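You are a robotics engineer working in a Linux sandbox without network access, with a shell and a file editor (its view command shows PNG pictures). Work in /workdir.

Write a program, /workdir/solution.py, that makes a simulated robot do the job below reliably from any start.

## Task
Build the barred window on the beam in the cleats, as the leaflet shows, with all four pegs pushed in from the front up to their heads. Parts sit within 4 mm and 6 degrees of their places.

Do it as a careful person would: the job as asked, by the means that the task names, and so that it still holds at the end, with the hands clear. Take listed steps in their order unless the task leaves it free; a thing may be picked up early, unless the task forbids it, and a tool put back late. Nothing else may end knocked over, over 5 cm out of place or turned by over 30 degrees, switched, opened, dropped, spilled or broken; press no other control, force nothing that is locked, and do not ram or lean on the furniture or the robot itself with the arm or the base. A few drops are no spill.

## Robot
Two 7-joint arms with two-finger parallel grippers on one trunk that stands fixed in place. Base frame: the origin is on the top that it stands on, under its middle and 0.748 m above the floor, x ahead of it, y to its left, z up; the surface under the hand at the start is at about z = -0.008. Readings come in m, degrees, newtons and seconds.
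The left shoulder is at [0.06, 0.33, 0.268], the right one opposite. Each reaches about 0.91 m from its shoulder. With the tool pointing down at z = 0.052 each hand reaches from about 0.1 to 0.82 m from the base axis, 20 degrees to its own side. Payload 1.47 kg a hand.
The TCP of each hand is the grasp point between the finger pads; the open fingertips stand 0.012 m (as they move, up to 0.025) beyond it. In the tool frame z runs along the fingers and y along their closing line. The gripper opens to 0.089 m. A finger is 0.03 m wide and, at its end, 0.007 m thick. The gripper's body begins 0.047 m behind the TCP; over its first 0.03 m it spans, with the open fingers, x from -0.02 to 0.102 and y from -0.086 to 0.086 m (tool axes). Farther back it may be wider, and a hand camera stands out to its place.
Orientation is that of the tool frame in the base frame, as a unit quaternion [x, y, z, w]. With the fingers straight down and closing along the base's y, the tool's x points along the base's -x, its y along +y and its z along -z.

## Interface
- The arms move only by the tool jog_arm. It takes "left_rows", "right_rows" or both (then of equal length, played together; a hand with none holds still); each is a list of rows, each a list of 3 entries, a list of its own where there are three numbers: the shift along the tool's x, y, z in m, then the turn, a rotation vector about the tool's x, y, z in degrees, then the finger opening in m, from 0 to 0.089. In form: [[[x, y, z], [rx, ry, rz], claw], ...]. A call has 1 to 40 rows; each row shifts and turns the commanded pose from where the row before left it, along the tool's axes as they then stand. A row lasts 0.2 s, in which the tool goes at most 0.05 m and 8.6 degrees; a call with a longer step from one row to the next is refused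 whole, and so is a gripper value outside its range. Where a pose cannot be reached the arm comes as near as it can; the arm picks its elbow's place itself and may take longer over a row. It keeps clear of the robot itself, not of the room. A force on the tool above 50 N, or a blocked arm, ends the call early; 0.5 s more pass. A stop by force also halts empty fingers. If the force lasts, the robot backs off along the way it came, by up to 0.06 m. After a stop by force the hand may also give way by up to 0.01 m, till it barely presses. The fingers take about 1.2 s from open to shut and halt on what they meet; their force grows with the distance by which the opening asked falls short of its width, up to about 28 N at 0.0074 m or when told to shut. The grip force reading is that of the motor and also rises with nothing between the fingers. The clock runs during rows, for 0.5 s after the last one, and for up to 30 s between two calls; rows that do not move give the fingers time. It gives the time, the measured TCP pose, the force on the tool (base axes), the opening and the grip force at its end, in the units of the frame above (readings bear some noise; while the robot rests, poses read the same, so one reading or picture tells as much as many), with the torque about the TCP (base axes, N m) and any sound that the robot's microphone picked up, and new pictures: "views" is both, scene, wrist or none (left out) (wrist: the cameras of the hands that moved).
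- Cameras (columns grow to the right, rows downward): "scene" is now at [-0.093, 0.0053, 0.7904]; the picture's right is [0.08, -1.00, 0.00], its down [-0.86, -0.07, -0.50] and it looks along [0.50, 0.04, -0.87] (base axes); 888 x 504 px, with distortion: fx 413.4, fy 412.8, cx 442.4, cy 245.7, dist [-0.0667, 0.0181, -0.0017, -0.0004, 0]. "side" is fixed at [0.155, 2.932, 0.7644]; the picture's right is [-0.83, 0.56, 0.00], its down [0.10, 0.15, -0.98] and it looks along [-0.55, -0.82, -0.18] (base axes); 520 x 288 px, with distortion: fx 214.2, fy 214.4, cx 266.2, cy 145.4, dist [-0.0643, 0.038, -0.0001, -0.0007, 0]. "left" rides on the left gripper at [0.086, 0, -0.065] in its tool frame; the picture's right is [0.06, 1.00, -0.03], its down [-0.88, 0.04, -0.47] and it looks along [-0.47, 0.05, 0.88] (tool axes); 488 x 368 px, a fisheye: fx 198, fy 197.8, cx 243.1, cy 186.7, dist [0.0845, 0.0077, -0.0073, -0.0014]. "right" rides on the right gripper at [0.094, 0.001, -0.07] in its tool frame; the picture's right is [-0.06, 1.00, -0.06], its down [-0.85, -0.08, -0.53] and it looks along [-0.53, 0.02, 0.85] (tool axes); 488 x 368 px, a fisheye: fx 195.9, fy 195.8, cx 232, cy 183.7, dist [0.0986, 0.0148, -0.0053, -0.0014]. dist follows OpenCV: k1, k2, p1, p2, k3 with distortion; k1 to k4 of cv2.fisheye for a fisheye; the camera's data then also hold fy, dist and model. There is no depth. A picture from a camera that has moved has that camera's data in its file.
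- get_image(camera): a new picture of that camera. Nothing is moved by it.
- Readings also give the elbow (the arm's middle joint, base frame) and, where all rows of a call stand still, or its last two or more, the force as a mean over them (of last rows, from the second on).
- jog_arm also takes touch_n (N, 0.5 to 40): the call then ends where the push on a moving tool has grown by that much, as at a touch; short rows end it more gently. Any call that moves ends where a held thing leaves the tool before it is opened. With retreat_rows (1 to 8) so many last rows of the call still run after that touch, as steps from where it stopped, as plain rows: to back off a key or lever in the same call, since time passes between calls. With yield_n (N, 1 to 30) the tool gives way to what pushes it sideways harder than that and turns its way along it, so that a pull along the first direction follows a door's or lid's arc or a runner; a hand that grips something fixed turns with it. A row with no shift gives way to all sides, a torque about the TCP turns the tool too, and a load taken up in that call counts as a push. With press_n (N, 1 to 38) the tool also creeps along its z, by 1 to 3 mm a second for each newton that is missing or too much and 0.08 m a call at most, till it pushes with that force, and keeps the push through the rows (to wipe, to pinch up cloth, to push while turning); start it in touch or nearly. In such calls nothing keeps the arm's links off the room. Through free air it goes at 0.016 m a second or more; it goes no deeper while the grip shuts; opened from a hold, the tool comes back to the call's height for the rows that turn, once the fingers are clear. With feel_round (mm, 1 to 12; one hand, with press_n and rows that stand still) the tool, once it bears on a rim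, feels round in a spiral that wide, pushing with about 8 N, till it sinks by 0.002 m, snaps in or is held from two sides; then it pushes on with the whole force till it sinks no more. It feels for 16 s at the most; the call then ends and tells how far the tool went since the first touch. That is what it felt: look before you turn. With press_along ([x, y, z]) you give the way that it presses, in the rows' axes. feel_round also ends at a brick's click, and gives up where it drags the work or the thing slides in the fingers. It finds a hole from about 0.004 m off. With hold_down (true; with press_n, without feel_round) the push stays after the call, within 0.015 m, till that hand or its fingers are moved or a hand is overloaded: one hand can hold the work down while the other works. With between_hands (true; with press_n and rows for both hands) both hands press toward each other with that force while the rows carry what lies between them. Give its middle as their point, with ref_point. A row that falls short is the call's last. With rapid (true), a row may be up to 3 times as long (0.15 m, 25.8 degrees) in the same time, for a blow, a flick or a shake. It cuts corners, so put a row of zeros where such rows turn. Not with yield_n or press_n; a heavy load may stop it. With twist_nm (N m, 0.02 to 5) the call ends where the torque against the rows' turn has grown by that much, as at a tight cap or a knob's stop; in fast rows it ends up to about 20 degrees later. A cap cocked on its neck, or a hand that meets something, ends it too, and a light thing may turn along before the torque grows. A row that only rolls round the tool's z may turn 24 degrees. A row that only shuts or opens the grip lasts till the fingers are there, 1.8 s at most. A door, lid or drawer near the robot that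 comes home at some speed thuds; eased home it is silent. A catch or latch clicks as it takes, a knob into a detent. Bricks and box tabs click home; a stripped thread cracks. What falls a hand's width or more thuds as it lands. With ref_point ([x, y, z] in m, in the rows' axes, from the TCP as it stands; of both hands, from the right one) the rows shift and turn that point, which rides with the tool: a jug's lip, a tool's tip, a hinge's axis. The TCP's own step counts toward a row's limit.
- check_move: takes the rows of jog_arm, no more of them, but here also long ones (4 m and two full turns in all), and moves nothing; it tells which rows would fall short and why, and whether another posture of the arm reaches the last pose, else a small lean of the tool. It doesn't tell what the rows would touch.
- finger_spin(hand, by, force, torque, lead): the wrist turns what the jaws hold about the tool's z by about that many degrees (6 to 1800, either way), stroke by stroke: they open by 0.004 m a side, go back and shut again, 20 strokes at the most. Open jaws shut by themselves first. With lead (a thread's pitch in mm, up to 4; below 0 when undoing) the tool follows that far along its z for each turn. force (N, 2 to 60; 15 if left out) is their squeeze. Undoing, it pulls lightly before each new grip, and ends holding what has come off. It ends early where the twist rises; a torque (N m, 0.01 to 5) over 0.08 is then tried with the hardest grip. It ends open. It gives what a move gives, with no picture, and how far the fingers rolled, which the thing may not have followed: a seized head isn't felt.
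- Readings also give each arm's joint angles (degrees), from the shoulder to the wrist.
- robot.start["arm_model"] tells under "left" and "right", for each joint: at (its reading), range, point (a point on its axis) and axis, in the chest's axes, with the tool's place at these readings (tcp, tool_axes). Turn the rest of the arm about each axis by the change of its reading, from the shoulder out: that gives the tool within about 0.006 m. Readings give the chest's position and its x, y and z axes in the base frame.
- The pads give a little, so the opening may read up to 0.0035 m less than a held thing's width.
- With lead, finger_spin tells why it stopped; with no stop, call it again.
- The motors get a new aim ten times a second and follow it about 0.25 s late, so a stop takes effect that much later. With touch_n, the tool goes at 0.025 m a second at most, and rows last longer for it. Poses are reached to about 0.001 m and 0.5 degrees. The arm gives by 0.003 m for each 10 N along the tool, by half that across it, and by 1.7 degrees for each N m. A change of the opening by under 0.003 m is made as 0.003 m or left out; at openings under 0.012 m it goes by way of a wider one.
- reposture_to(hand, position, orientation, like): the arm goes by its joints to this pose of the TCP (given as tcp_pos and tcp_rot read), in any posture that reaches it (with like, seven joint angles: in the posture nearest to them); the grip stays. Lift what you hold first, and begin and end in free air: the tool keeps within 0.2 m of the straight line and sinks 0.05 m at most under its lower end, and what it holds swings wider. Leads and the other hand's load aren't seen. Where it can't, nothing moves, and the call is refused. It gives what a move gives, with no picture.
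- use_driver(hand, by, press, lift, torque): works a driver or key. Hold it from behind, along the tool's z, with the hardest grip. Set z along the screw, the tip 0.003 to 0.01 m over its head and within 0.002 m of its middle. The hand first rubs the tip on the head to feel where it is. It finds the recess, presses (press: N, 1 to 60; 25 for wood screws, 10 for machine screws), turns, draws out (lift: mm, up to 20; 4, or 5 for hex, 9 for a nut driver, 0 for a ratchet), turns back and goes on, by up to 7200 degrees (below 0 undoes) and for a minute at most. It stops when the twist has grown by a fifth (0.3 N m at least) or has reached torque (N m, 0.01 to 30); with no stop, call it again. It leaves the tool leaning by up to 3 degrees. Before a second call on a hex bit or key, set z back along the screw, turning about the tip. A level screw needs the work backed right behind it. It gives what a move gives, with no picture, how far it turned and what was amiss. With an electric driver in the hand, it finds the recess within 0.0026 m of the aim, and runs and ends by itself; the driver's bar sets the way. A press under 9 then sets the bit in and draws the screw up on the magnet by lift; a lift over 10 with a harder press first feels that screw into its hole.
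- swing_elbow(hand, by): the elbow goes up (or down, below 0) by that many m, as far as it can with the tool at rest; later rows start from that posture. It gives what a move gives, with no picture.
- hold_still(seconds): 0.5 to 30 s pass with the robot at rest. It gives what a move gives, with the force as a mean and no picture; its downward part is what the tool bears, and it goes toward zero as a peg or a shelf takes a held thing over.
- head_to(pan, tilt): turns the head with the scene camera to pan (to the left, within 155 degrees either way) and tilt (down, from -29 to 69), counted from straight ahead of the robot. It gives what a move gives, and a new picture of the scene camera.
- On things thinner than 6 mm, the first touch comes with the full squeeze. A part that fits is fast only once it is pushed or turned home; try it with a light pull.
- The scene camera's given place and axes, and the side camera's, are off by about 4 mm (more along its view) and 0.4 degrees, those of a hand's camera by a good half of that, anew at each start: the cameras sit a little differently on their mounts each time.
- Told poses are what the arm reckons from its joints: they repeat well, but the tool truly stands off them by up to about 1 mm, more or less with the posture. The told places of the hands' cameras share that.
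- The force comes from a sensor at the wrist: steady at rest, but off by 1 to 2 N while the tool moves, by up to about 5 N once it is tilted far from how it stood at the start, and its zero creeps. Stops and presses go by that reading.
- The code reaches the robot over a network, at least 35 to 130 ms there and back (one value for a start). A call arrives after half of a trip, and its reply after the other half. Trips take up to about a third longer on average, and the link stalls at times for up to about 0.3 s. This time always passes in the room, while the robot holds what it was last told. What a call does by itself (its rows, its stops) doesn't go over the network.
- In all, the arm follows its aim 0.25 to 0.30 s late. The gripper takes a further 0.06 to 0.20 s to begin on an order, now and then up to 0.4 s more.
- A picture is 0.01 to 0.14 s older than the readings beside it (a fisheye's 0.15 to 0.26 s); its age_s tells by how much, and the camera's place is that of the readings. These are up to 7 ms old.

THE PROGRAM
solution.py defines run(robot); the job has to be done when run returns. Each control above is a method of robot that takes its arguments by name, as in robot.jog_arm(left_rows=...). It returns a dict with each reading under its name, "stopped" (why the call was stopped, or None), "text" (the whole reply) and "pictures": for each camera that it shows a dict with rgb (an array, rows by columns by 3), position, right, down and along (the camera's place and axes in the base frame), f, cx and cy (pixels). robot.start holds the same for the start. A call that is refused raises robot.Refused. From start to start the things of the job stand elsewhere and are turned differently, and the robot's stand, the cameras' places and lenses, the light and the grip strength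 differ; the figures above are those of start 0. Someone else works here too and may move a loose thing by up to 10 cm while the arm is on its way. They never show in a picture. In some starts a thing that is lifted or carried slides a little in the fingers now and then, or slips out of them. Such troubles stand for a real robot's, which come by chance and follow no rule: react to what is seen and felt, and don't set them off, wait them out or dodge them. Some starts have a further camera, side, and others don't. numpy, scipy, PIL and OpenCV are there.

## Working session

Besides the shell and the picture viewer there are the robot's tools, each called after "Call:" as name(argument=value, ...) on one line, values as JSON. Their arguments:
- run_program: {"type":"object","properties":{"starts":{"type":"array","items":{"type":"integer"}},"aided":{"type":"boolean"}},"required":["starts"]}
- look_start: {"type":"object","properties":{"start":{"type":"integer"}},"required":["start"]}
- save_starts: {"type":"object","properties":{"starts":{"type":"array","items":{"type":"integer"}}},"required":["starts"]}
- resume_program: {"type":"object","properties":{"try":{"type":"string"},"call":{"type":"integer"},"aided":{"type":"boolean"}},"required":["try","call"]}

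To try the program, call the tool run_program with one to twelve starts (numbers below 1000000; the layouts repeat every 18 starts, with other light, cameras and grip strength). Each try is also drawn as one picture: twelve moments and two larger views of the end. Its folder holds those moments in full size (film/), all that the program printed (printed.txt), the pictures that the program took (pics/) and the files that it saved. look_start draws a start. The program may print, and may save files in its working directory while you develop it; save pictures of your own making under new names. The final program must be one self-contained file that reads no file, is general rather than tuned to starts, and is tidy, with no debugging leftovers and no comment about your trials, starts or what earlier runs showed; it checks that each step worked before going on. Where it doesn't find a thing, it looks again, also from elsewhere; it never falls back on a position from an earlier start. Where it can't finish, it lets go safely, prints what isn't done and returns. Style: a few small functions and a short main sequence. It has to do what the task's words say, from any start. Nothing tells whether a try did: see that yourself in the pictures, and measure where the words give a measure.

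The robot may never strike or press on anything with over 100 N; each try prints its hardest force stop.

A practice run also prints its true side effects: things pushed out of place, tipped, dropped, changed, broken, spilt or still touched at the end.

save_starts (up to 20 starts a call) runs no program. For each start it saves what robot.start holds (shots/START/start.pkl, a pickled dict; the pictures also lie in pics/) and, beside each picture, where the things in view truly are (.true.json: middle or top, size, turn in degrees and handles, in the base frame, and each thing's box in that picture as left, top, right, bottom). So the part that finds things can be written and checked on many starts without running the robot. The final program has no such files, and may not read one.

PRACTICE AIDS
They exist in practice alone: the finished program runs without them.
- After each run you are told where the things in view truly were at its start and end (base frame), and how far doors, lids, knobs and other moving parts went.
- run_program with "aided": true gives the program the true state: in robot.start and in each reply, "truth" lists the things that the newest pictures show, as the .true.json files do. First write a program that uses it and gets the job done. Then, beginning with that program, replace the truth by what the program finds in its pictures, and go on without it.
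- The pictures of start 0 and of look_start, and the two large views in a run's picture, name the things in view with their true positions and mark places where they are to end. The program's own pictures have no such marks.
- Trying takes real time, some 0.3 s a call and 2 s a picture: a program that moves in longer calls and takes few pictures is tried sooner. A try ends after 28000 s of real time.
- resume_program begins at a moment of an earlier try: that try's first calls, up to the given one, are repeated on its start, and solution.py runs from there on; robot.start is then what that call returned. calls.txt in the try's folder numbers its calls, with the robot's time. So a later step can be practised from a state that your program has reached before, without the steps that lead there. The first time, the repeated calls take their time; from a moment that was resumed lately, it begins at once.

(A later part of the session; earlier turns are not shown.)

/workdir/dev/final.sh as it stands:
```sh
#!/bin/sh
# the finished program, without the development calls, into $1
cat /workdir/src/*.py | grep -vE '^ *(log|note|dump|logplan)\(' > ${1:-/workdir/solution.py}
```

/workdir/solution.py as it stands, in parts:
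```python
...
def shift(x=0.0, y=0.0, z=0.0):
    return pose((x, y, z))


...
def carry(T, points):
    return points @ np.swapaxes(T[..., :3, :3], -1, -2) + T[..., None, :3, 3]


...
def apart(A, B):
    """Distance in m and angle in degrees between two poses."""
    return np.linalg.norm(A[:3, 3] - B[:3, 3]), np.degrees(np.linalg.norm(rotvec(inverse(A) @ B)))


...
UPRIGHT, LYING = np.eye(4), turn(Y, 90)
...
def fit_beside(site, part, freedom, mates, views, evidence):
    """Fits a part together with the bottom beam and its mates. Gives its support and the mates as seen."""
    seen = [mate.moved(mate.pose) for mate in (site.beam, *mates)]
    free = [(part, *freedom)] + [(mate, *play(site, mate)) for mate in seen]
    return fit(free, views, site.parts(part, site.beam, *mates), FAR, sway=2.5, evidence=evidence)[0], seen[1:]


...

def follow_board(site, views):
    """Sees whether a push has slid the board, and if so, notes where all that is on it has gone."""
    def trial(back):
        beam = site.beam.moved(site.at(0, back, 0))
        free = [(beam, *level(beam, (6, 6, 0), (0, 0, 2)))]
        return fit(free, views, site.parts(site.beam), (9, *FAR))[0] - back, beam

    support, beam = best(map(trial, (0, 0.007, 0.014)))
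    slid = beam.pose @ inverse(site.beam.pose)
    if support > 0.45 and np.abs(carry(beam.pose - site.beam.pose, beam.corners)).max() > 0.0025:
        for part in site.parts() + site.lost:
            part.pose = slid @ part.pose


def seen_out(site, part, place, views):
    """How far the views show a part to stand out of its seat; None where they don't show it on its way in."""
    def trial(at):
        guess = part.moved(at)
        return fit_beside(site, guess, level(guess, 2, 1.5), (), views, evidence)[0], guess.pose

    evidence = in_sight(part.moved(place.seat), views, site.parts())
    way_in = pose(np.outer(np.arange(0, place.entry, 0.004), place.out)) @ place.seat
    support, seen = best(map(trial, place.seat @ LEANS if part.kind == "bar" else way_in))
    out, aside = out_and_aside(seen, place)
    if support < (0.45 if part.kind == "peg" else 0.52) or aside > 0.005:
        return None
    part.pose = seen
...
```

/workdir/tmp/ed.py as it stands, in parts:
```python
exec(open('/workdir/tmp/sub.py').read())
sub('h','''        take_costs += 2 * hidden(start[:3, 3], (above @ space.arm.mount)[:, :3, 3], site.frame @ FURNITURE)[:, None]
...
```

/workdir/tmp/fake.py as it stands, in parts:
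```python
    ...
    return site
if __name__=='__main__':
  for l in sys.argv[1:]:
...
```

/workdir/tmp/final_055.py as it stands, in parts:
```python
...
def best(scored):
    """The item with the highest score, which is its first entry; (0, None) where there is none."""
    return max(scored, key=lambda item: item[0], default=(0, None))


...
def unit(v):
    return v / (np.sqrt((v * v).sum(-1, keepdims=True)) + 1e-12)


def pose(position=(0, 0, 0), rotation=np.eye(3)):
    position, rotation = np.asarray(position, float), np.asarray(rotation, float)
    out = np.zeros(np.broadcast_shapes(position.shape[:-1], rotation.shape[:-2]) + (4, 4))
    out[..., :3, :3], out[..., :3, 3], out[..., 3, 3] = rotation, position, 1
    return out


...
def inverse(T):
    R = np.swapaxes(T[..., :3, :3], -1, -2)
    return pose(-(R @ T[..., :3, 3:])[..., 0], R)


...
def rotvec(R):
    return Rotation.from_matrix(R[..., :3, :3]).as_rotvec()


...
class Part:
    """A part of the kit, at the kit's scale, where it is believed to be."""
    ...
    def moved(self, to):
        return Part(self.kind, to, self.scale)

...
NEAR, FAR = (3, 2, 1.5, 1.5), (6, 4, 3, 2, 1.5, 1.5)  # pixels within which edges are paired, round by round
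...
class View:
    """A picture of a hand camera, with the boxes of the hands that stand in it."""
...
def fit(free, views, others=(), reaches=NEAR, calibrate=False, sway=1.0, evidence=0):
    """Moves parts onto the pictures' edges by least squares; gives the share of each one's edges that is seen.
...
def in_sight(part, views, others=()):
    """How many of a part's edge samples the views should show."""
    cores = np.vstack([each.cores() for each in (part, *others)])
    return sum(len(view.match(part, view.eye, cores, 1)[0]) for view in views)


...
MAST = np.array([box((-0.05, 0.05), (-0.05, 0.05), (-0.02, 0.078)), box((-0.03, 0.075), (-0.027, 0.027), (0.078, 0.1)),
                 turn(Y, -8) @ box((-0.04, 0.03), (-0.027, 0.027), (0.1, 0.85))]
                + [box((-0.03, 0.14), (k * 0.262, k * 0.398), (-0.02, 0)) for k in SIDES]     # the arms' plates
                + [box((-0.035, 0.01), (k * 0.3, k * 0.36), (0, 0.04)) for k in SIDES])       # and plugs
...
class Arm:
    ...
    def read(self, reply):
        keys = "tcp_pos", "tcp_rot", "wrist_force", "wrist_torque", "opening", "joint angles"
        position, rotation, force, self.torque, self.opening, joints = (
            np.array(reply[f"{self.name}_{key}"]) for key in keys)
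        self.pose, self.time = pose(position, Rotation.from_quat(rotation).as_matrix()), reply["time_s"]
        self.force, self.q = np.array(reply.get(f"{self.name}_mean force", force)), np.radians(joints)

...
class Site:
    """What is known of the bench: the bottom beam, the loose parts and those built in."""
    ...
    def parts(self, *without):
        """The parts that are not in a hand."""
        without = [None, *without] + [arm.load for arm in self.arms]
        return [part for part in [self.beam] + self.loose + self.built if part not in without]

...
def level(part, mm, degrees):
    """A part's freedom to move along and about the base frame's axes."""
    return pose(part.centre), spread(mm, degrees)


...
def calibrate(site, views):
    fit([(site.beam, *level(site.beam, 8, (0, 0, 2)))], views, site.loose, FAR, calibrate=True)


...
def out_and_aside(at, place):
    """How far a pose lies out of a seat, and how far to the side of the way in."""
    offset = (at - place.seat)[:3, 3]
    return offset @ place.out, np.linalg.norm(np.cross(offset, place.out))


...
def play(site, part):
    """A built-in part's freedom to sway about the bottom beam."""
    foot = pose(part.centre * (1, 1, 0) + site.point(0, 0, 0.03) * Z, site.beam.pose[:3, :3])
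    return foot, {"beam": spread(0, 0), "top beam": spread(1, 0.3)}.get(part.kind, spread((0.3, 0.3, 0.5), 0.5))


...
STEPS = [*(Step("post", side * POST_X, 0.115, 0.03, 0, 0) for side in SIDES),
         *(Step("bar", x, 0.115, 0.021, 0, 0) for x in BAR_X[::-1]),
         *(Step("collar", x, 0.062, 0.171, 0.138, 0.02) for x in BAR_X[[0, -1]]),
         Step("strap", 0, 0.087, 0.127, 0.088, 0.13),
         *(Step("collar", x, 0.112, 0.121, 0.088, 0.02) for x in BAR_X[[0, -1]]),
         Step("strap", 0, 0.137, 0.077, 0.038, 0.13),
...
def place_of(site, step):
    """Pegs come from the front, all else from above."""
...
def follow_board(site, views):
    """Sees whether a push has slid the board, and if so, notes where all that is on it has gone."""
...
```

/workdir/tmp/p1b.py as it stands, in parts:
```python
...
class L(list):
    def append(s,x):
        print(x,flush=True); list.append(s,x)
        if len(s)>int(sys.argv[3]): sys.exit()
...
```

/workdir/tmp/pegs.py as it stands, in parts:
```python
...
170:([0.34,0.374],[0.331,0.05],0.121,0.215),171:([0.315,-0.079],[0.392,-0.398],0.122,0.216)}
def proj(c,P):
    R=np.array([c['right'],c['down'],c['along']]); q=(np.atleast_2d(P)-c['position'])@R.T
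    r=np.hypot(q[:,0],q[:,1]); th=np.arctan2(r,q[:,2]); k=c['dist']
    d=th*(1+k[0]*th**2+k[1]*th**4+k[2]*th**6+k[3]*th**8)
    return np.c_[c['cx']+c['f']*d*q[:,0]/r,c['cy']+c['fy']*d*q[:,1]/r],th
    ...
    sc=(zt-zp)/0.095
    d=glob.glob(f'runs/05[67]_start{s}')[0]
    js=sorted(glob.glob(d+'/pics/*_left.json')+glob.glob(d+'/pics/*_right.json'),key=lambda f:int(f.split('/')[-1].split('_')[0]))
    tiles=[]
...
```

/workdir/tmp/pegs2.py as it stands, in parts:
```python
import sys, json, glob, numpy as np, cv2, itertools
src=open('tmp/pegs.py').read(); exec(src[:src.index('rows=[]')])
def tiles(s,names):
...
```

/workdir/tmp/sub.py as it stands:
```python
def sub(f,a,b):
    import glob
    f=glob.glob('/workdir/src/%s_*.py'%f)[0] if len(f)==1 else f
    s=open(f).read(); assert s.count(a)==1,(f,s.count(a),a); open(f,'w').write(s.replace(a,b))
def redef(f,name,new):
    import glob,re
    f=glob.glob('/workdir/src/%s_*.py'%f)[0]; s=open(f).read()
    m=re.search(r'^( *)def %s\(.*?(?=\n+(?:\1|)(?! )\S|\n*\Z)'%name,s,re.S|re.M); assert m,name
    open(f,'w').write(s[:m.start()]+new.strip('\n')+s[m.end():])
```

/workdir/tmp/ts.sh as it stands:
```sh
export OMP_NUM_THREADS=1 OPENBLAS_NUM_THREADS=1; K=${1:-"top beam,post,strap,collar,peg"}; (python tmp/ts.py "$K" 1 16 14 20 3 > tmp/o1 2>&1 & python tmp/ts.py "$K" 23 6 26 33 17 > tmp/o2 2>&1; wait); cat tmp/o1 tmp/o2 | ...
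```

```bash
cd /workdir && nproc && cat > tmp/pegs3.py <<'EOF'
import os; os.environ['OMP_NUM_THREADS']='1'; os.environ['OPENBLAS_NUM_THREADS']='1'
import sys, json, glob, types
src=open('tmp/pegs.py').read(); G={}; exec(src[:src.index('def proj')],G); TR=G['T']
exec(open('tmp/final_055.py').read())
def load(s):
    a,b,zp,zt=TR[s]; a,b=np.array(a+[0]),np.array(b+[0])
    if a[1]<b[1]: a,b=b,a
    sc=np.linalg.norm(a-b)/0.33; x=unit(b-a)
    site=Site.__new__(Site); site.arms=[types.SimpleNamespace(name=n,camera_error=np.zeros(6),load=None,stem=np.array([[.06,k*.33,.02,0]])) for n,k in (('left',1),('right',-1))]
    site.loose,site.built,site.lost=[],[],[]
    site.beam=Part('beam',pose((a+b)/2+(zp-0.115*sc)*Z,np.column_stack([x,np.cross(Z,x),Z])),sc); true=site.beam.pose
    d=glob.glob(f'runs/05[67]_start{s}')[0]
    js=sorted(glob.glob(d+'/pics/*_left.json')+glob.glob(d+'/pics/*_right.json'),key=lambda f:int(f.split('/')[-1].split('_')[0]))
    def view(j):
        c=json.load(open(j)); c['rgb']=cv2.imread(j[:-4]+'png')[...,::-1].copy(); return View(c,site.arms['right' in j],MAST)
    vs=[view(j) for j in js[2:17]]; calibrate(site,vs); calibrate(site,vs)
    print(s,'survey beam vs end truth',((inverse(true)@site.beam.pose)[:3,3]*1000).round(1),np.degrees(rotvec(inverse(true)@site.beam.pose))[2].round(2),'scale',round(sc,3),round(site.beam.scale,3))
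    for st in STEPS[:15]: site.built.append(Part(st.kind,place_of(site,st).seat,site.beam.scale))
    return site,js,view
def both(site,step,views):
    place=place_of(site,step); part=Part('peg',place.seat,site.beam.scale); res=[]
    evidence = in_sight(part, views, site.parts())
    way_in = pose(np.outer(np.arange(0, place.entry, 0.004), place.out)) @ place.seat
    for mates in ((),place.mates):
        def trial(at):
            guess=part.moved(at); seen=[m.moved(m.pose) for m in (site.beam,*mates)]
            free=[(guess,*level(guess,2,1.5))]+[(m,*play(site,m)) if m.kind=='beam' else (m,*level(m,(1,3,0.5),(0.5,0.2,1))) for m in seen]
            sup=fit(free,views,site.parts(site.beam,*mates),FAR,sway=2.5,evidence=evidence)
            return sup[0],(guess.pose,seen[-1].pose,sup[-1])
        sup,(at,m,ms)=best(map(trial,way_in))
        if mates: at=mates[0].pose@inverse(m)@at
        res.append('sup %.2f out %5.1f aside %4.1f ms %.2f'%(sup,*(1000*np.array(out_and_aside(at,place))),ms))
    return ' | '.join(res)
if __name__=='__main__':
  for s in map(int,sys.argv[1:]):
    site,js,view=load(s); js=js[-(75 if s==171 else 36):]
    for j,k in zip(js,js[1:]):
        if not ('left' in j and 'right' in k): continue
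        for step in STEPS[17:]:
            p=place_of(site,step).seat[:3,3]; cs=[json.load(open(f)) for f in (j,k)]
            n=[int(f.split('/')[-1].split('_')[0]) for f in (j,k)]
            if n[1]-n[0]<14 and all(unit(p-c['position'])@c['along']>0.8 and 0.115<np.linalg.norm(p-c['position'])<0.3 for c in cs):
                vs=[view(j),view(k)]; was=site.beam.pose; follow_board(site,vs)
                print(' ',n,'%+d'%np.sign(step.x),both(site,step,vs),'' if was is site.beam.pose else ('board',((inverse(was)@site.beam.pose)[:2,3]*1000).round(1),np.degrees(rotvec(inverse(was)@site.beam.pose))[2].round(2)),flush=True)
EOF
(time python tmp/pegs3.py 166 171 160 161 162 > tmp/p1.txt 2>&1) 2>&1 | grep real & python tmp/pegs3.py 163 164 165 167 168 169 170 > tmp/p2.txt 2>&1; wait; cat tmp/p1.txt tmp/p2.txt
```

```text
2
real	0m47.616s
166 survey beam vs end truth [-0.4 -5.  -0.4] -0.03 scale 0.934 0.937
  [1272, 1275] -1 sup 0.67 out  19.5 aside  1.4 ms 0.64 | sup 0.69 out  20.8 aside  1.0 ms 0.81 
  [1349, 1355] -1 sup 0.71 out  -0.3 aside  0.6 ms 0.62 | sup 0.73 out   0.1 aside  0.6 ms 0.77 ('board', array([-0.8,  2.5]), np.float64(-0.04))
  [1382, 1384] +1 sup 0.60 out  46.4 aside  1.7 ms 0.65 | sup 0.53 out  36.6 aside  0.6 ms 0.67 
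  [1423, 1426] +1 sup 0.63 out  18.7 aside  3.1 ms 0.69 | sup 0.64 out  21.5 aside  1.8 ms 0.89 
  [1543, 1547] +1 sup 0.80 out   2.6 aside  0.2 ms 0.66 | sup 0.75 out   4.1 aside  0.8 ms 0.85 ('board', array([-0. ,  2.1]), np.float64(0.13))
171 survey beam vs end truth [-0.2 -6.9 -1.7] -0.2 scale 0.994 0.998
  [1188, 1194] -1 sup 0.63 out  17.1 aside  0.9 ms 0.64 | sup 0.72 out  18.0 aside  0.3 ms 0.77 
  [1238, 1244] -1 sup 0.75 out   0.1 aside  1.2 ms 0.68 | sup 0.77 out  -0.1 aside  0.7 ms 0.87 
  [1277, 1279] +1 sup 0.34 out  43.1 aside  0.3 ms 0.36 | sup 0.30 out   8.4 aside  5.0 ms 0.20 ('board', array([-3.6, 16.5]), np.float64(0.84))
  [1280, 1282] +1 sup 0.34 out  45.5 aside  2.0 ms 0.38 | sup 0.34 out  43.5 aside  4.1 ms 0.26 
  [1302, 1309] +1 sup 0.60 out  38.4 aside  2.5 ms 0.34 | sup 0.56 out  37.5 aside  1.5 ms 0.32 
  [1351, 1357] +1 sup 0.57 out  17.8 aside  0.9 ms 0.30 | sup 0.52 out  18.7 aside  1.4 ms 0.24 
  [1395, 1399] +1 sup 0.65 out  18.0 aside  2.5 ms 0.28 | sup 0.55 out  18.8 aside  2.4 ms 0.24 
  [1437, 1443] +1 sup 0.67 out  17.1 aside  3.2 ms 0.37 | sup 0.68 out  12.9 aside  4.1 ms 0.28 
  [1444, 1445] +1 sup 0.65 out  16.1 aside  4.1 ms 0.35 | sup 0.62 out  14.4 aside  1.1 ms 0.34 
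  [1483, 1488] +1 sup 0.58 out  17.9 aside  4.2 ms 0.30 | sup 0.57 out  19.2 aside  1.4 ms 0.26 
  [1529, 1535] +1 sup 0.68 out  14.3 aside  3.3 ms 0.31 | sup 0.63 out  16.7 aside  0.6 ms 0.32 
  [1573, 1579] +1 sup 0.61 out  14.5 aside  4.2 ms 0.30 | sup 0.47 out  14.9 aside  3.4 ms 0.22 
  [1590, 1593] +1 sup 0.64 out  13.3 aside  2.9 ms 0.32 | sup 0.61 out  15.3 aside  1.2 ms 0.24 
  [1633, 1637] +1 sup 0.66 out  15.2 aside  5.4 ms 0.30 | sup 0.63 out  16.2 aside  0.9 ms 0.26 
  [1674, 1677] +1 sup 0.58 out  11.5 aside  1.4 ms 0.24 | sup 0.47 out   9.0 aside  1.7 ms 0.36 
  [1713, 1717] +1 sup 0.61 out  11.9 aside  4.1 ms 0.34 | sup 0.45 out  10.6 aside  1.9 ms 0.35 
  [1722, 1727] +1 sup 0.69 out   2.0 aside  1.8 ms 0.47 | sup 0.69 out   0.2 aside  0.5 ms 0.69 ('board', array([-0.9, -8. ]), np.float64(-0.17))
  [1762, 1768] +1 sup 0.66 out   2.3 aside  0.5 ms 0.64 | sup 0.65 out   0.2 aside  0.8 ms 0.72 
  [1808, 1814] +1 sup 0.69 out   0.3 aside  2.0 ms 0.60 | sup 0.77 out   0.2 aside  0.3 ms 0.78 ('board', array([ 6.1, -5. ]), np.float64(-0.27))
  [1871, 1878] +1 sup 0.77 out  -0.3 aside  1.8 ms 0.67 | sup 0.76 out   0.5 aside  0.1 ms 0.81 
  [1913, 1919] +1 sup 0.74 out  -0.2 aside  1.6 ms 0.62 | sup 0.75 out  -0.0 aside  0.3 ms 0.78 
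  [1955, 1962] +1 sup 0.65 out  -0.1 aside  2.3 ms 0.58 | sup 0.72 out   0.1 aside  0.3 ms 0.76 ('board', array([0.2, 2.1]), np.float64(-0.17))
  [2003, 2006] +1 sup 0.65 out  -0.3 aside  1.1 ms 0.50 | sup 0.65 out   0.7 aside  0.1 ms 0.69 ('board', array([-5.5,  2. ]), np.float64(-0.23))
  [2011, 2016] +1 sup 0.54 out   1.4 aside  0.8 ms 0.44 | sup 0.63 out   0.8 aside  0.6 ms 0.68 
  [2054, 2060] +1 sup 0.60 out   0.8 aside  1.8 ms 0.59 | sup 0.74 out   0.1 aside  0.1 ms 0.65 ('board', array([ 6.4, -2. ]), np.float64(0.54))
  [2097, 2105] +1 sup 0.76 out  -0.8 aside  0.9 ms 0.56 | sup 0.77 out  -0.0 aside  0.4 ms 0.78 ('board', array([-1.8,  1.5]), np.float64(0.31))
160 survey beam vs end truth [-1.5 -3.9  0.2] 0.09 scale 0.976 0.975
  [1277, 1280] -1 sup 0.58 out  18.2 aside  0.6 ms 0.59 | sup 0.60 out  18.4 aside  0.7 ms 0.62 ('board', array([0.4, 2.6]), np.float64(0.14))
  [1374, 1381] -1 sup 0.81 out  -0.8 aside  0.7 ms 0.59 | sup 0.83 out  -0.1 aside  0.4 ms 0.87 
  [1505, 1512] +1 sup 0.77 out  21.5 aside  2.0 ms 0.63 | sup 0.80 out  21.4 aside  1.8 ms 0.76 
  [1567, 1571] +1 sup 0.68 out   0.5 aside  0.9 ms 0.59 | sup 0.69 out   0.3 aside  0.5 ms 0.57 
161 survey beam vs end truth [ 0.3 -3.   1.3] -0.13 scale 0.933 0.934
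  [1161, 1164] -1 sup 0.82 out  18.7 aside  2.2 ms 0.67 | sup 0.81 out  19.8 aside  1.7 ms 0.82 
  [1209, 1216] -1 sup 0.65 out  -1.1 aside  0.3 ms 0.61 | sup 0.56 out   2.8 aside  1.3 ms 0.83 
  [1270, 1271] +1 sup 0.55 out  42.9 aside  1.4 ms 0.64 | sup 0.55 out  43.6 aside  2.4 ms 0.77 
  [1273, 1274] +1 sup 0.62 out  44.8 aside  3.2 ms 0.62 | sup 0.66 out  45.6 aside  4.3 ms 0.80 
  [1325, 1329] +1 sup 0.70 out  21.2 aside  3.6 ms 0.69 | sup 0.71 out  24.8 aside  1.8 ms 0.87 
  [1364, 1370] +1 sup 0.70 out  -2.4 aside  0.5 ms 0.68 | sup 0.73 out   0.2 aside  0.3 ms 0.86 
162 survey beam vs end truth [ 0.2 -0.6 -0.7] -0.1 scale 0.926 0.928
  [1181, 1185] -1 sup 0.64 out  11.8 aside  0.5 ms 0.54 | sup 0.65 out  12.1 aside  0.0 ms 0.52 
  [1225, 1231] -1 sup 0.79 out  -1.2 aside  0.7 ms 0.55 | sup 0.78 out  -0.2 aside  0.2 ms 0.74 
  [1281, 1286] +1 sup 0.75 out  14.8 aside  3.7 ms 0.71 | sup 0.76 out  17.4 aside  0.7 ms 0.85 
  [1327, 1331] +1 sup 0.67 out  -1.1 aside  0.6 ms 0.73 | sup 0.68 out   0.5 aside  0.6 ms 0.83 
163 survey beam vs end truth [-0.8 -3.2 -1.1] -0.06 scale 0.961 0.963
  [1364, 1367] -1 sup 0.75 out  16.0 aside  2.4 ms 0.73 | sup 0.74 out  17.9 aside  1.4 ms 0.78 
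  [1412, 1418] -1 sup 0.69 out  -2.4 aside  2.3 ms 0.74 | sup 0.73 out  -0.4 aside  1.2 ms 0.82 ('board', array([-2.5,  0.2]), np.float64(-0.07))
  [1471, 1474] +1 sup 0.70 out  20.2 aside  1.3 ms 0.65 | sup 0.75 out  19.4 aside  1.5 ms 0.83 ('board', array([2.2, 3. ]), np.float64(0.11))
  [1516, 1522] +1 sup 0.73 out   8.5 aside  1.6 ms 0.64 | sup 0.75 out   8.3 aside  1.0 ms 0.90 
  [1558, 1562] +1 sup 0.71 out  -0.2 aside  1.0 ms 0.64 | sup 0.74 out  -0.0 aside  0.4 ms 0.85 ('board', array([2.7, 1.4]), np.float64(-0.0))
164 survey beam vs end truth [-0.3 -1.1  0.2] -0.11 scale 0.924 0.925
  [1161, 1163] -1 sup 0.57 out  33.0 aside  0.5 ms 0.62 | sup 0.53 out  36.6 aside  1.5 ms 0.77 
  [1183, 1186] -1 sup 0.64 out  18.2 aside  0.9 ms 0.67 | sup 0.69 out  18.2 aside  1.6 ms 0.91 
  [1232, 1236] -1 sup 0.78 out   0.0 aside  0.4 ms 0.57 | sup 0.86 out  -0.1 aside  0.3 ms 0.84 
  [1266, 1268] +1 sup 0.62 out  46.4 aside  2.4 ms 0.59 | sup 0.51 out  47.2 aside  1.6 ms 0.66 
  [1286, 1292] +1 sup 0.59 out  18.5 aside  0.4 ms 0.61 | sup 0.62 out  18.2 aside  0.5 ms 0.73 
  [1340, 1344] +1 sup 0.70 out  -0.2 aside  0.4 ms 0.70 | sup 0.69 out   0.1 aside  0.5 ms 0.77 
165 survey beam vs end truth [ 0.4 -2.  -0.7] -0.07 scale 0.958 0.959
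  [1323, 1325] -1 sup 0.57 out  40.5 aside  1.4 ms 0.61 | sup 0.53 out  42.0 aside  0.7 ms 0.70 
  [1376, 1382] -1 sup 0.59 out  18.4 aside  1.1 ms 0.59 | sup 0.64 out  20.2 aside  0.8 ms 0.88 
  [1433, 1441] -1 sup 0.73 out  -1.5 aside  0.6 ms 0.53 | sup 0.72 out   0.1 aside  0.5 ms 0.89 
  [1494, 1500] +1 sup 0.67 out  21.6 aside  2.1 ms 0.66 | sup 0.70 out  22.0 aside  1.5 ms 0.85 
  [1543, 1547] +1 sup 0.64 out  -1.2 aside  0.3 ms 0.59 | sup 0.65 out   0.6 aside  0.5 ms 0.75 
167 survey beam vs end truth [-0.3 -1.2  0.6] -0.07 scale 0.955 0.954
  [1131, 1134] -1 sup 0.72 out  14.8 aside  1.1 ms 0.59 | sup 0.73 out  15.5 aside  1.2 ms 0.92 
  [1176, 1180] -1 sup 0.74 out  -0.1 aside  0.8 ms 0.51 | sup 0.75 out  -0.1 aside  0.3 ms 0.82 
  [1224, 1227] +1 sup 0.65 out  17.0 aside  0.9 ms 0.65 | sup 0.64 out  17.3 aside  0.9 ms 0.80 
  [1260, 1265] +1 sup 0.69 out  -0.4 aside  0.6 ms 0.59 | sup 0.70 out  -0.5 aside  0.4 ms 0.73 
168 survey beam vs end truth [-0.5 -6.   0.8] 0.27 scale 0.973 0.972
  [1294, 1295] -1 sup 0.59 out  41.2 aside  2.3 ms 0.55 | sup 0.56 out  40.9 aside  2.2 ms 0.61 ('board', array([0.7, 4.6]), np.float64(-0.29))
  [1343, 1346] -1 sup 0.65 out  19.7 aside  2.0 ms 0.56 | sup 0.67 out  20.0 aside  1.7 ms 0.77 
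  [1396, 1403] -1 sup 0.76 out  -0.6 aside  0.4 ms 0.74 | sup 0.76 out   0.2 aside  0.3 ms 0.81 
  [1457, 1460] +1 sup 0.67 out  22.3 aside  0.9 ms 0.71 | sup 0.64 out  23.9 aside  1.3 ms 0.84 
169 survey beam vs end truth [-0.8 -1.1  0.4] 0.0 scale 0.969 0.968
  [1533, 1534] +1 sup 0.47 out  17.5 aside  1.0 ms 0.44 | sup 0.42 out  32.9 aside  2.2 ms 0.56 
  [1542, 1543] +1 sup 0.53 out  46.9 aside  4.5 ms 0.45 | sup 0.55 out  46.3 aside  3.2 ms 0.59 
  [1545, 1546] +1 sup 0.46 out  46.7 aside  2.0 ms 0.45 | sup 0.50 out  44.8 aside  0.6 ms 0.58 
  [1566, 1572] +1 sup 0.71 out  27.0 aside  2.6 ms 0.52 | sup 0.74 out  29.4 aside  3.4 ms 0.73 
170 survey beam vs end truth [ 0.5 -2.  -0.1] 0.08 scale 0.982 0.984
  [1190, 1191] -1 sup 0.52 out  45.3 aside  1.7 ms 0.61 | sup 0.49 out  47.2 aside  1.9 ms 0.65 
  [1193, 1194] -1 sup 0.54 out  40.4 aside  1.4 ms 0.63 | sup 0.54 out  42.0 aside  1.9 ms 0.63 
  [1224, 1225] -1 sup 0.61 out  20.5 aside  2.0 ms 0.54 | sup 0.57 out  21.1 aside  1.5 ms 0.72 
  [1270, 1276] -1 sup 0.73 out  -2.1 aside  0.8 ms 0.65 | sup 0.72 out  -0.3 aside  0.5 ms 0.82 
  [1301, 1303] +1 sup 0.55 out  39.9 aside  2.3 ms 0.64 | sup 0.52 out  39.5 aside  0.7 ms 0.72 
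  [1329, 1332] +1 sup 0.69 out  19.1 aside  1.7 ms 0.67 | sup 0.65 out  21.0 aside  0.8 ms 0.83 
```

```bash
cd /workdir && python - <<'EOF'
exec(open('/workdir/tmp/sub.py').read())
redef('k','follow_board','''def follow_board(site, beam, views):
    """Sees by a beam whether a push has slid the board, and if so, notes where all that is on it has gone."""
    def trial(back):
        guess = beam.moved(beam.pose @ shift(y=back))
        free = [(guess, *level(guess, (6, 6, 0), (0, 0, 2)))]
        return fit(free, views, site.parts(beam), (9, *FAR))[0] - back, guess.pose

    support, seen = best(map(trial, (0, 0.007, 0.014)))
    slid = seen @ inverse(beam.pose)
    log("BOARD", round(support, 2), ((inverse(beam.pose) @ seen)[:2, 3] * 1000).round(1), round(apart(slid, UPRIGHT)[1], 2))
    if support > 0.45 and np.abs(carry(seen - beam.pose, beam.corners)).max() > 0.0025:
        for part in site.parts() + site.lost:
            part.pose = slid @ part.pose
''')
sub('k','''        guess = part.moved(at)
        return fit_beside(site, guess, level(guess, 2, 1.5), (), views, evidence)[0], guess.pose

    evidence = in_sight(part.moved(place.seat), views, site.parts())
''','''        guess = part.moved(at)
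        support, swayed = fit_beside(site, guess, level(guess, 2, 1.5), beams, views, evidence)
        for beam, was in zip(swayed, beams):  # an upper peg's seat sways with the top beam
            guess.pose = was.pose @ inverse(beam.pose) @ guess.pose
        return support, guess.pose

    beams = [mate for mate in place.mates if mate.kind == "top beam"]
    evidence = in_sight(part.moved(place.seat), views, site.parts())
''')
sub('k','follow_board(site, views)\n        if (out','follow_board(site, (place.mates or [site.beam])[0], views)\n        if (out')
EOF
dev/final.sh; diff tmp/final_055.py solution.py
cat > tmp/pegs4.py <<'EOF'
t=open('tmp/pegs3.py').read().replace('tmp/final_055.py','solution.py'); exec(t[:t.index("if __name__")])
for s in map(int,sys.argv[1:]):
    site,js,view=load(s); js=js[-(90 if s==171 else 75):]; first=site.beam.pose
    for j,k in zip(js,js[1:]):
        if not ('left' in j and 'right' in k): continue
        for i,step in enumerate(STEPS[15:]):
            p=place_of(site,step).seat[:3,3]; cs=[json.load(open(f)) for f in (j,k)]
            n=[int(f.split('/')[-1].split('_')[0]) for f in (j,k)]
            if 2<n[1]-n[0]<24 and all(unit(p-c['position'])@c['along']>0.75 and 0.115<np.linalg.norm(p-c['position'])<0.36 for c in cs):
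                vs=[view(j),view(k)]; was=site.beam.pose; follow_board(site,(place_of(site,step).mates or [site.beam])[0],vs)
                place=place_of(site,step); out=seen_out(site,Part('peg',place.seat,site.beam.scale),place,vs)
                print('  %d:p%d'%(n[0],i),out if out is None else round(out*1000,1),'' if was is site.beam.pose else 'board%s%.2f'%(((inverse(first)@site.beam.pose)[:2,3]*1000).round(1),np.degrees(rotvec(inverse(first)@site.beam.pose))[2]),end=';')
    print()
EOF
python tmp/pegs4.py 166 171 160 161 162 > tmp/p1.txt 2>&1 & python tmp/pegs4.py 163 164 165 167 168 169 170 > tmp/p2.txt 2>&1; wait; cat tmp/p1.txt tmp/p2.txt
```

```text
1793,1794c1793,1794
< def follow_board(site, views):
<     """Sees whether a push has slid the board, and if so, notes where all that is on it has gone."""
---
> def follow_board(site, beam, views):
>     """Sees by a beam whether a push has slid the board, and if so, notes where all that is on it has gone."""
1796,1802c1796,1802
<         beam = site.beam.moved(site.at(0, back, 0))
<         free = [(beam, *level(beam, (6, 6, 0), (0, 0, 2)))]
<         return fit(free, views, site.parts(site.beam), (9, *FAR))[0] - back, beam
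< 
<     support, beam = best(map(trial, (0, 0.007, 0.014)))
<     slid = beam.pose @ inverse(site.beam.pose)
<     if support > 0.45 and np.abs(carry(beam.pose - site.beam.pose, beam.corners)).max() > 0.0025:
---
>         guess = beam.moved(beam.pose @ shift(y=back))
>         free = [(guess, *level(guess, (6, 6, 0), (0, 0, 2)))]
>         return fit(free, views, site.parts(beam), (9, *FAR))[0] - back, guess.pose
> 
>     support, seen = best(map(trial, (0, 0.007, 0.014)))
>     slid = seen @ inverse(beam.pose)
>     if support > 0.45 and np.abs(carry(seen - beam.pose, beam.corners)).max() > 0.0025:
1811c1811,1814
<         return fit_beside(site, guess, level(guess, 2, 1.5), (), views, evidence)[0], guess.pose
---
>         support, swayed = fit_beside(site, guess, level(guess, 2, 1.5), beams, views, evidence)
>         for beam, was in zip(swayed, beams):  # an upper peg's seat sways with the top beam
>             guess.pose = was.pose @ inverse(beam.pose) @ guess.pose
>         return support, guess.pose
1812a1816
>     beams = [mate for mate in place.mates if mate.kind == "top beam"]
1834c1838
<             follow_board(site, views)
---
>             follow_board(site, (place.mates or [site.beam])[0], views)
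166 survey beam vs end truth [-0.4 -5.  -0.4] -0.03 scale 0.934 0.937
  612:p1 None ;  652:p0 None ;  652:p2 29.4 ;  713:p0 None ;  758:p1 38.9 ;  852:p3 16.0 ;  985:p0 -0.1 ;  1031:p1 28.4 ;  1138:p1 5.9 board[0.1 2.6]-0.05;  1272:p0 0.9 ;  1272:p2 21.1 ;  1349:p0 None ;  1349:p2 0.1 ;  1423:p1 0.5 ;  1423:p3 21.5 ;  1543:p1 0.0 board[-0.9  4.8]0.07;  1543:p3 4.0 ;
171 survey beam vs end truth [-0.2 -6.9 -1.7] -0.2 scale 0.994 0.998
  945:p0 11.3 board[-1.6  4.1]0.01;  990:p0 0.9 ;  1061:p1 33.3 board[-1.5  1.6]0.44;  1188:p2 17.9 ;  1238:p2 -0.2 ;  1302:p3 20.1 board[-1.2 -0.4]0.13;  1351:p3 0.2 ;  1395:p3 0.3 ;  1437:p3 0.0 ;  1483:p3 -0.1 ;  1529:p3 0.3 board[-0.8  2.2]0.07;  1573:p3 -0.3 board[-0.7 -1.8]1.31;  1590:p3 0.1 board[-0.8  1. ]0.51;  1633:p3 0.1 board[-1.1 -0.1]0.89;  1674:p1 None ;  1674:p3 0.1 board[-4.4  4.2]0.92;  1713:p1 1.4 board[-3.2  5.5]0.01;  1713:p3 -0.0 ;  1722:p1 2.4 ;  1722:p3 0.2 ;  1762:p3 -0.2 board[-0.3  2.8]0.44;  1808:p3 0.3 ;  1871:p3 0.6 board[-0.9  5.5]0.06;  1913:p3 -0.1 board[-0.7  2.6]0.83;  1955:p3 -0.0 board[-0.5  5.8]0.10;  2003:p1 1.6 board[-2.9  7.7]-0.01;  2003:p3 0.7 ;  2011:p1 1.2 board[-0.3  7.6]0.06;  2011:p3 0.5 board[-1.7  6.3]1.20;  2054:p3 0.2 board[-0.1  5.5]0.37;  2097:p1 0.8 board[1.2 7.2]0.83;  2097:p3 -0.1 board[0.9 8.4]0.34;
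160 survey beam vs end truth [-1.5 -3.9  0.2] 0.09 scale 0.976 0.975
  718:p0 -0.4 ;  763:p0 18.1 ;  1023:p0 8.1 ;  1077:p0 0.8 board[0.2 2.6]-0.13;  1184:p1 0.3 ;  1277:p0 None ;  1277:p2 18.4 ;  1374:p0 0.6 ;  1374:p2 -0.2 ;  1505:p3 21.7 ;  1567:p1 0.7 ;  1567:p3 0.3 ;
161 survey beam vs end truth [ 0.3 -3.   1.3] -0.13 scale 0.933 0.934
  615:p1 5.0 ;  658:p0 None ;  706:p0 None ;  748:p1 None ;  1024:p1 33.1 ;  1080:p1 0.1 ;  1161:p0 0.7 ;  1161:p2 19.8 ;  1209:p0 -0.0 ;  1209:p2 -0.1 board[0.6 3.1]-0.15;  1325:p1 0.0 board[-1.5  0.6]-0.00;  1325:p3 24.9 board[0.2 3.5]0.05;  1364:p1 0.2 ;  1364:p3 0.1 ;
162 survey beam vs end truth [ 0.2 -0.6 -0.7] -0.1 scale 0.926 0.928
  610:p0 26.8 ;  655:p1 None ;  692:p0 -0.2 ;  739:p0 0.2 ;  781:p1 None ;  949:p3 None ;  1002:p0 16.7 ;  1042:p0 -0.5 ;  1095:p1 14.2 board[-0.6  2.4]-0.61;  1132:p1 -0.1 ;  1181:p2 12.1 board[-0.9  0.3]-0.08;  1225:p0 None ;  1225:p2 -0.2 ;  1281:p3 17.2 ;  1327:p1 0.4 ;  1327:p3 0.4 ;
163 survey beam vs end truth [-0.8 -3.2 -1.1] -0.06 scale 0.961 0.963
  768:p1 None ;  1038:p0 0.2 board[0.8 2.3]0.27;  1224:p1 18.6 ;  1268:p1 -0.2 ;  1364:p2 17.9 board[0.3 1.1]-0.13;  1412:p2 -0.5 ;  1471:p3 19.3 ;  1516:p1 0.8 board[1.  4.7]-0.17;  1516:p3 8.3 board[0.6 3.5]0.20;  1558:p1 2.3 ;  1558:p3 -0.1 ;
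164 survey beam vs end truth [-0.3 -1.1  0.2] -0.11 scale 0.924 0.925
  603:p1 None ;  722:p2 None ;  734:p0 37.0 ;  776:p1 None ;  911:p2 14.9 ;  970:p0 17.8 ;  1039:p0 0.3 ;  1084:p1 32.2 ;  1129:p1 -0.4 ;  1183:p0 0.2 ;  1183:p2 18.2 ;  1232:p0 0.6 ;  1232:p2 -0.2 ;  1286:p1 0.9 ;  1286:p3 18.1 ;  1340:p1 1.0 ;  1340:p3 0.1 ;
165 survey beam vs end truth [ 0.4 -2.  -0.7] -0.07 scale 0.958 0.959
  843:p0 8.8 ;  912:p1 40.4 ;  1151:p0 5.0 board[-0.2  1.8]0.35;  1194:p0 -0.3 ;  1245:p1 17.7 ;  1284:p1 0.8 ;  1376:p0 0.2 board[-0.4  0.1]-0.07;  1376:p2 20.1 ;  1433:p0 3.7 ;  1433:p2 -0.2 ;  1494:p3 22.0 ;  1543:p1 0.2 ;  1543:p3 0.7 board[-0.5  2.5]0.15;
167 survey beam vs end truth [-0.3 -1.2  0.6] -0.07 scale 0.955 0.954
  593:p0 40.5 ;  636:p1 None ;  724:p0 0.0 ;  768:p1 None ;  916:p0 16.2 ;  964:p0 0.6 ;  1019:p1 32.5 ;  1080:p1 -0.1 ;  1131:p0 0.3 ;  1131:p2 15.7 ;  1176:p2 -0.0 ;  1224:p3 17.3 ;  1260:p3 -0.5 ;
168 survey beam vs end truth [-0.5 -6.   0.8] 0.27 scale 0.973 0.972
  779:p1 None ;  870:p0 -0.7 ;  912:p1 None ;  1000:p2 None ;  1095:p0 12.8 ;  1161:p0 0.3 board[0.1 4.6]-0.30;  1222:p1 6.3 ;  1262:p1 0.7 ;  1343:p0 1.5 ;  1343:p2 19.9 ;  1396:p2 0.2 ;  1457:p3 23.9 ;
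169 survey beam vs end truth [-0.8 -1.1  0.4] 0.0 scale 0.969 0.968
  1103:p0 -0.2 ;  1162:p1 19.5 ;  1219:p1 -0.7 ;  1282:p2 17.4 ;  1349:p0 0.6 ;  1349:p2 -0.0 ;  1566:p3 29.5 board[0.5 2.4]0.16;  1614:p3 0.8 ;
170 survey beam vs end truth [ 0.5 -2.  -0.1] 0.08 scale 0.982 0.984
  619:p1 None ;  712:p0 None ;  757:p1 -0.5 ;  979:p0 21.2 ;  1101:p1 7.7 ;  1152:p1 1.4 ;  1270:p0 0.2 ;  1270:p2 -0.3 board[-0.3  1.8]-0.23;  1329:p3 21.1 ;
```

```bash
cd /workdir && python -m py_compile solution.py && awk 'length>120' solution.py | wc -l && grep -n "print(" solution.py && cp solution.py tmp/final_058.py && cp -r src tmp/src_058
```

```text
0
1987:    print("Not done: the hands could not be taken clear.")
2000:        print(f"Not done ({failure}):", ", ".join(left_over.elements()))
```

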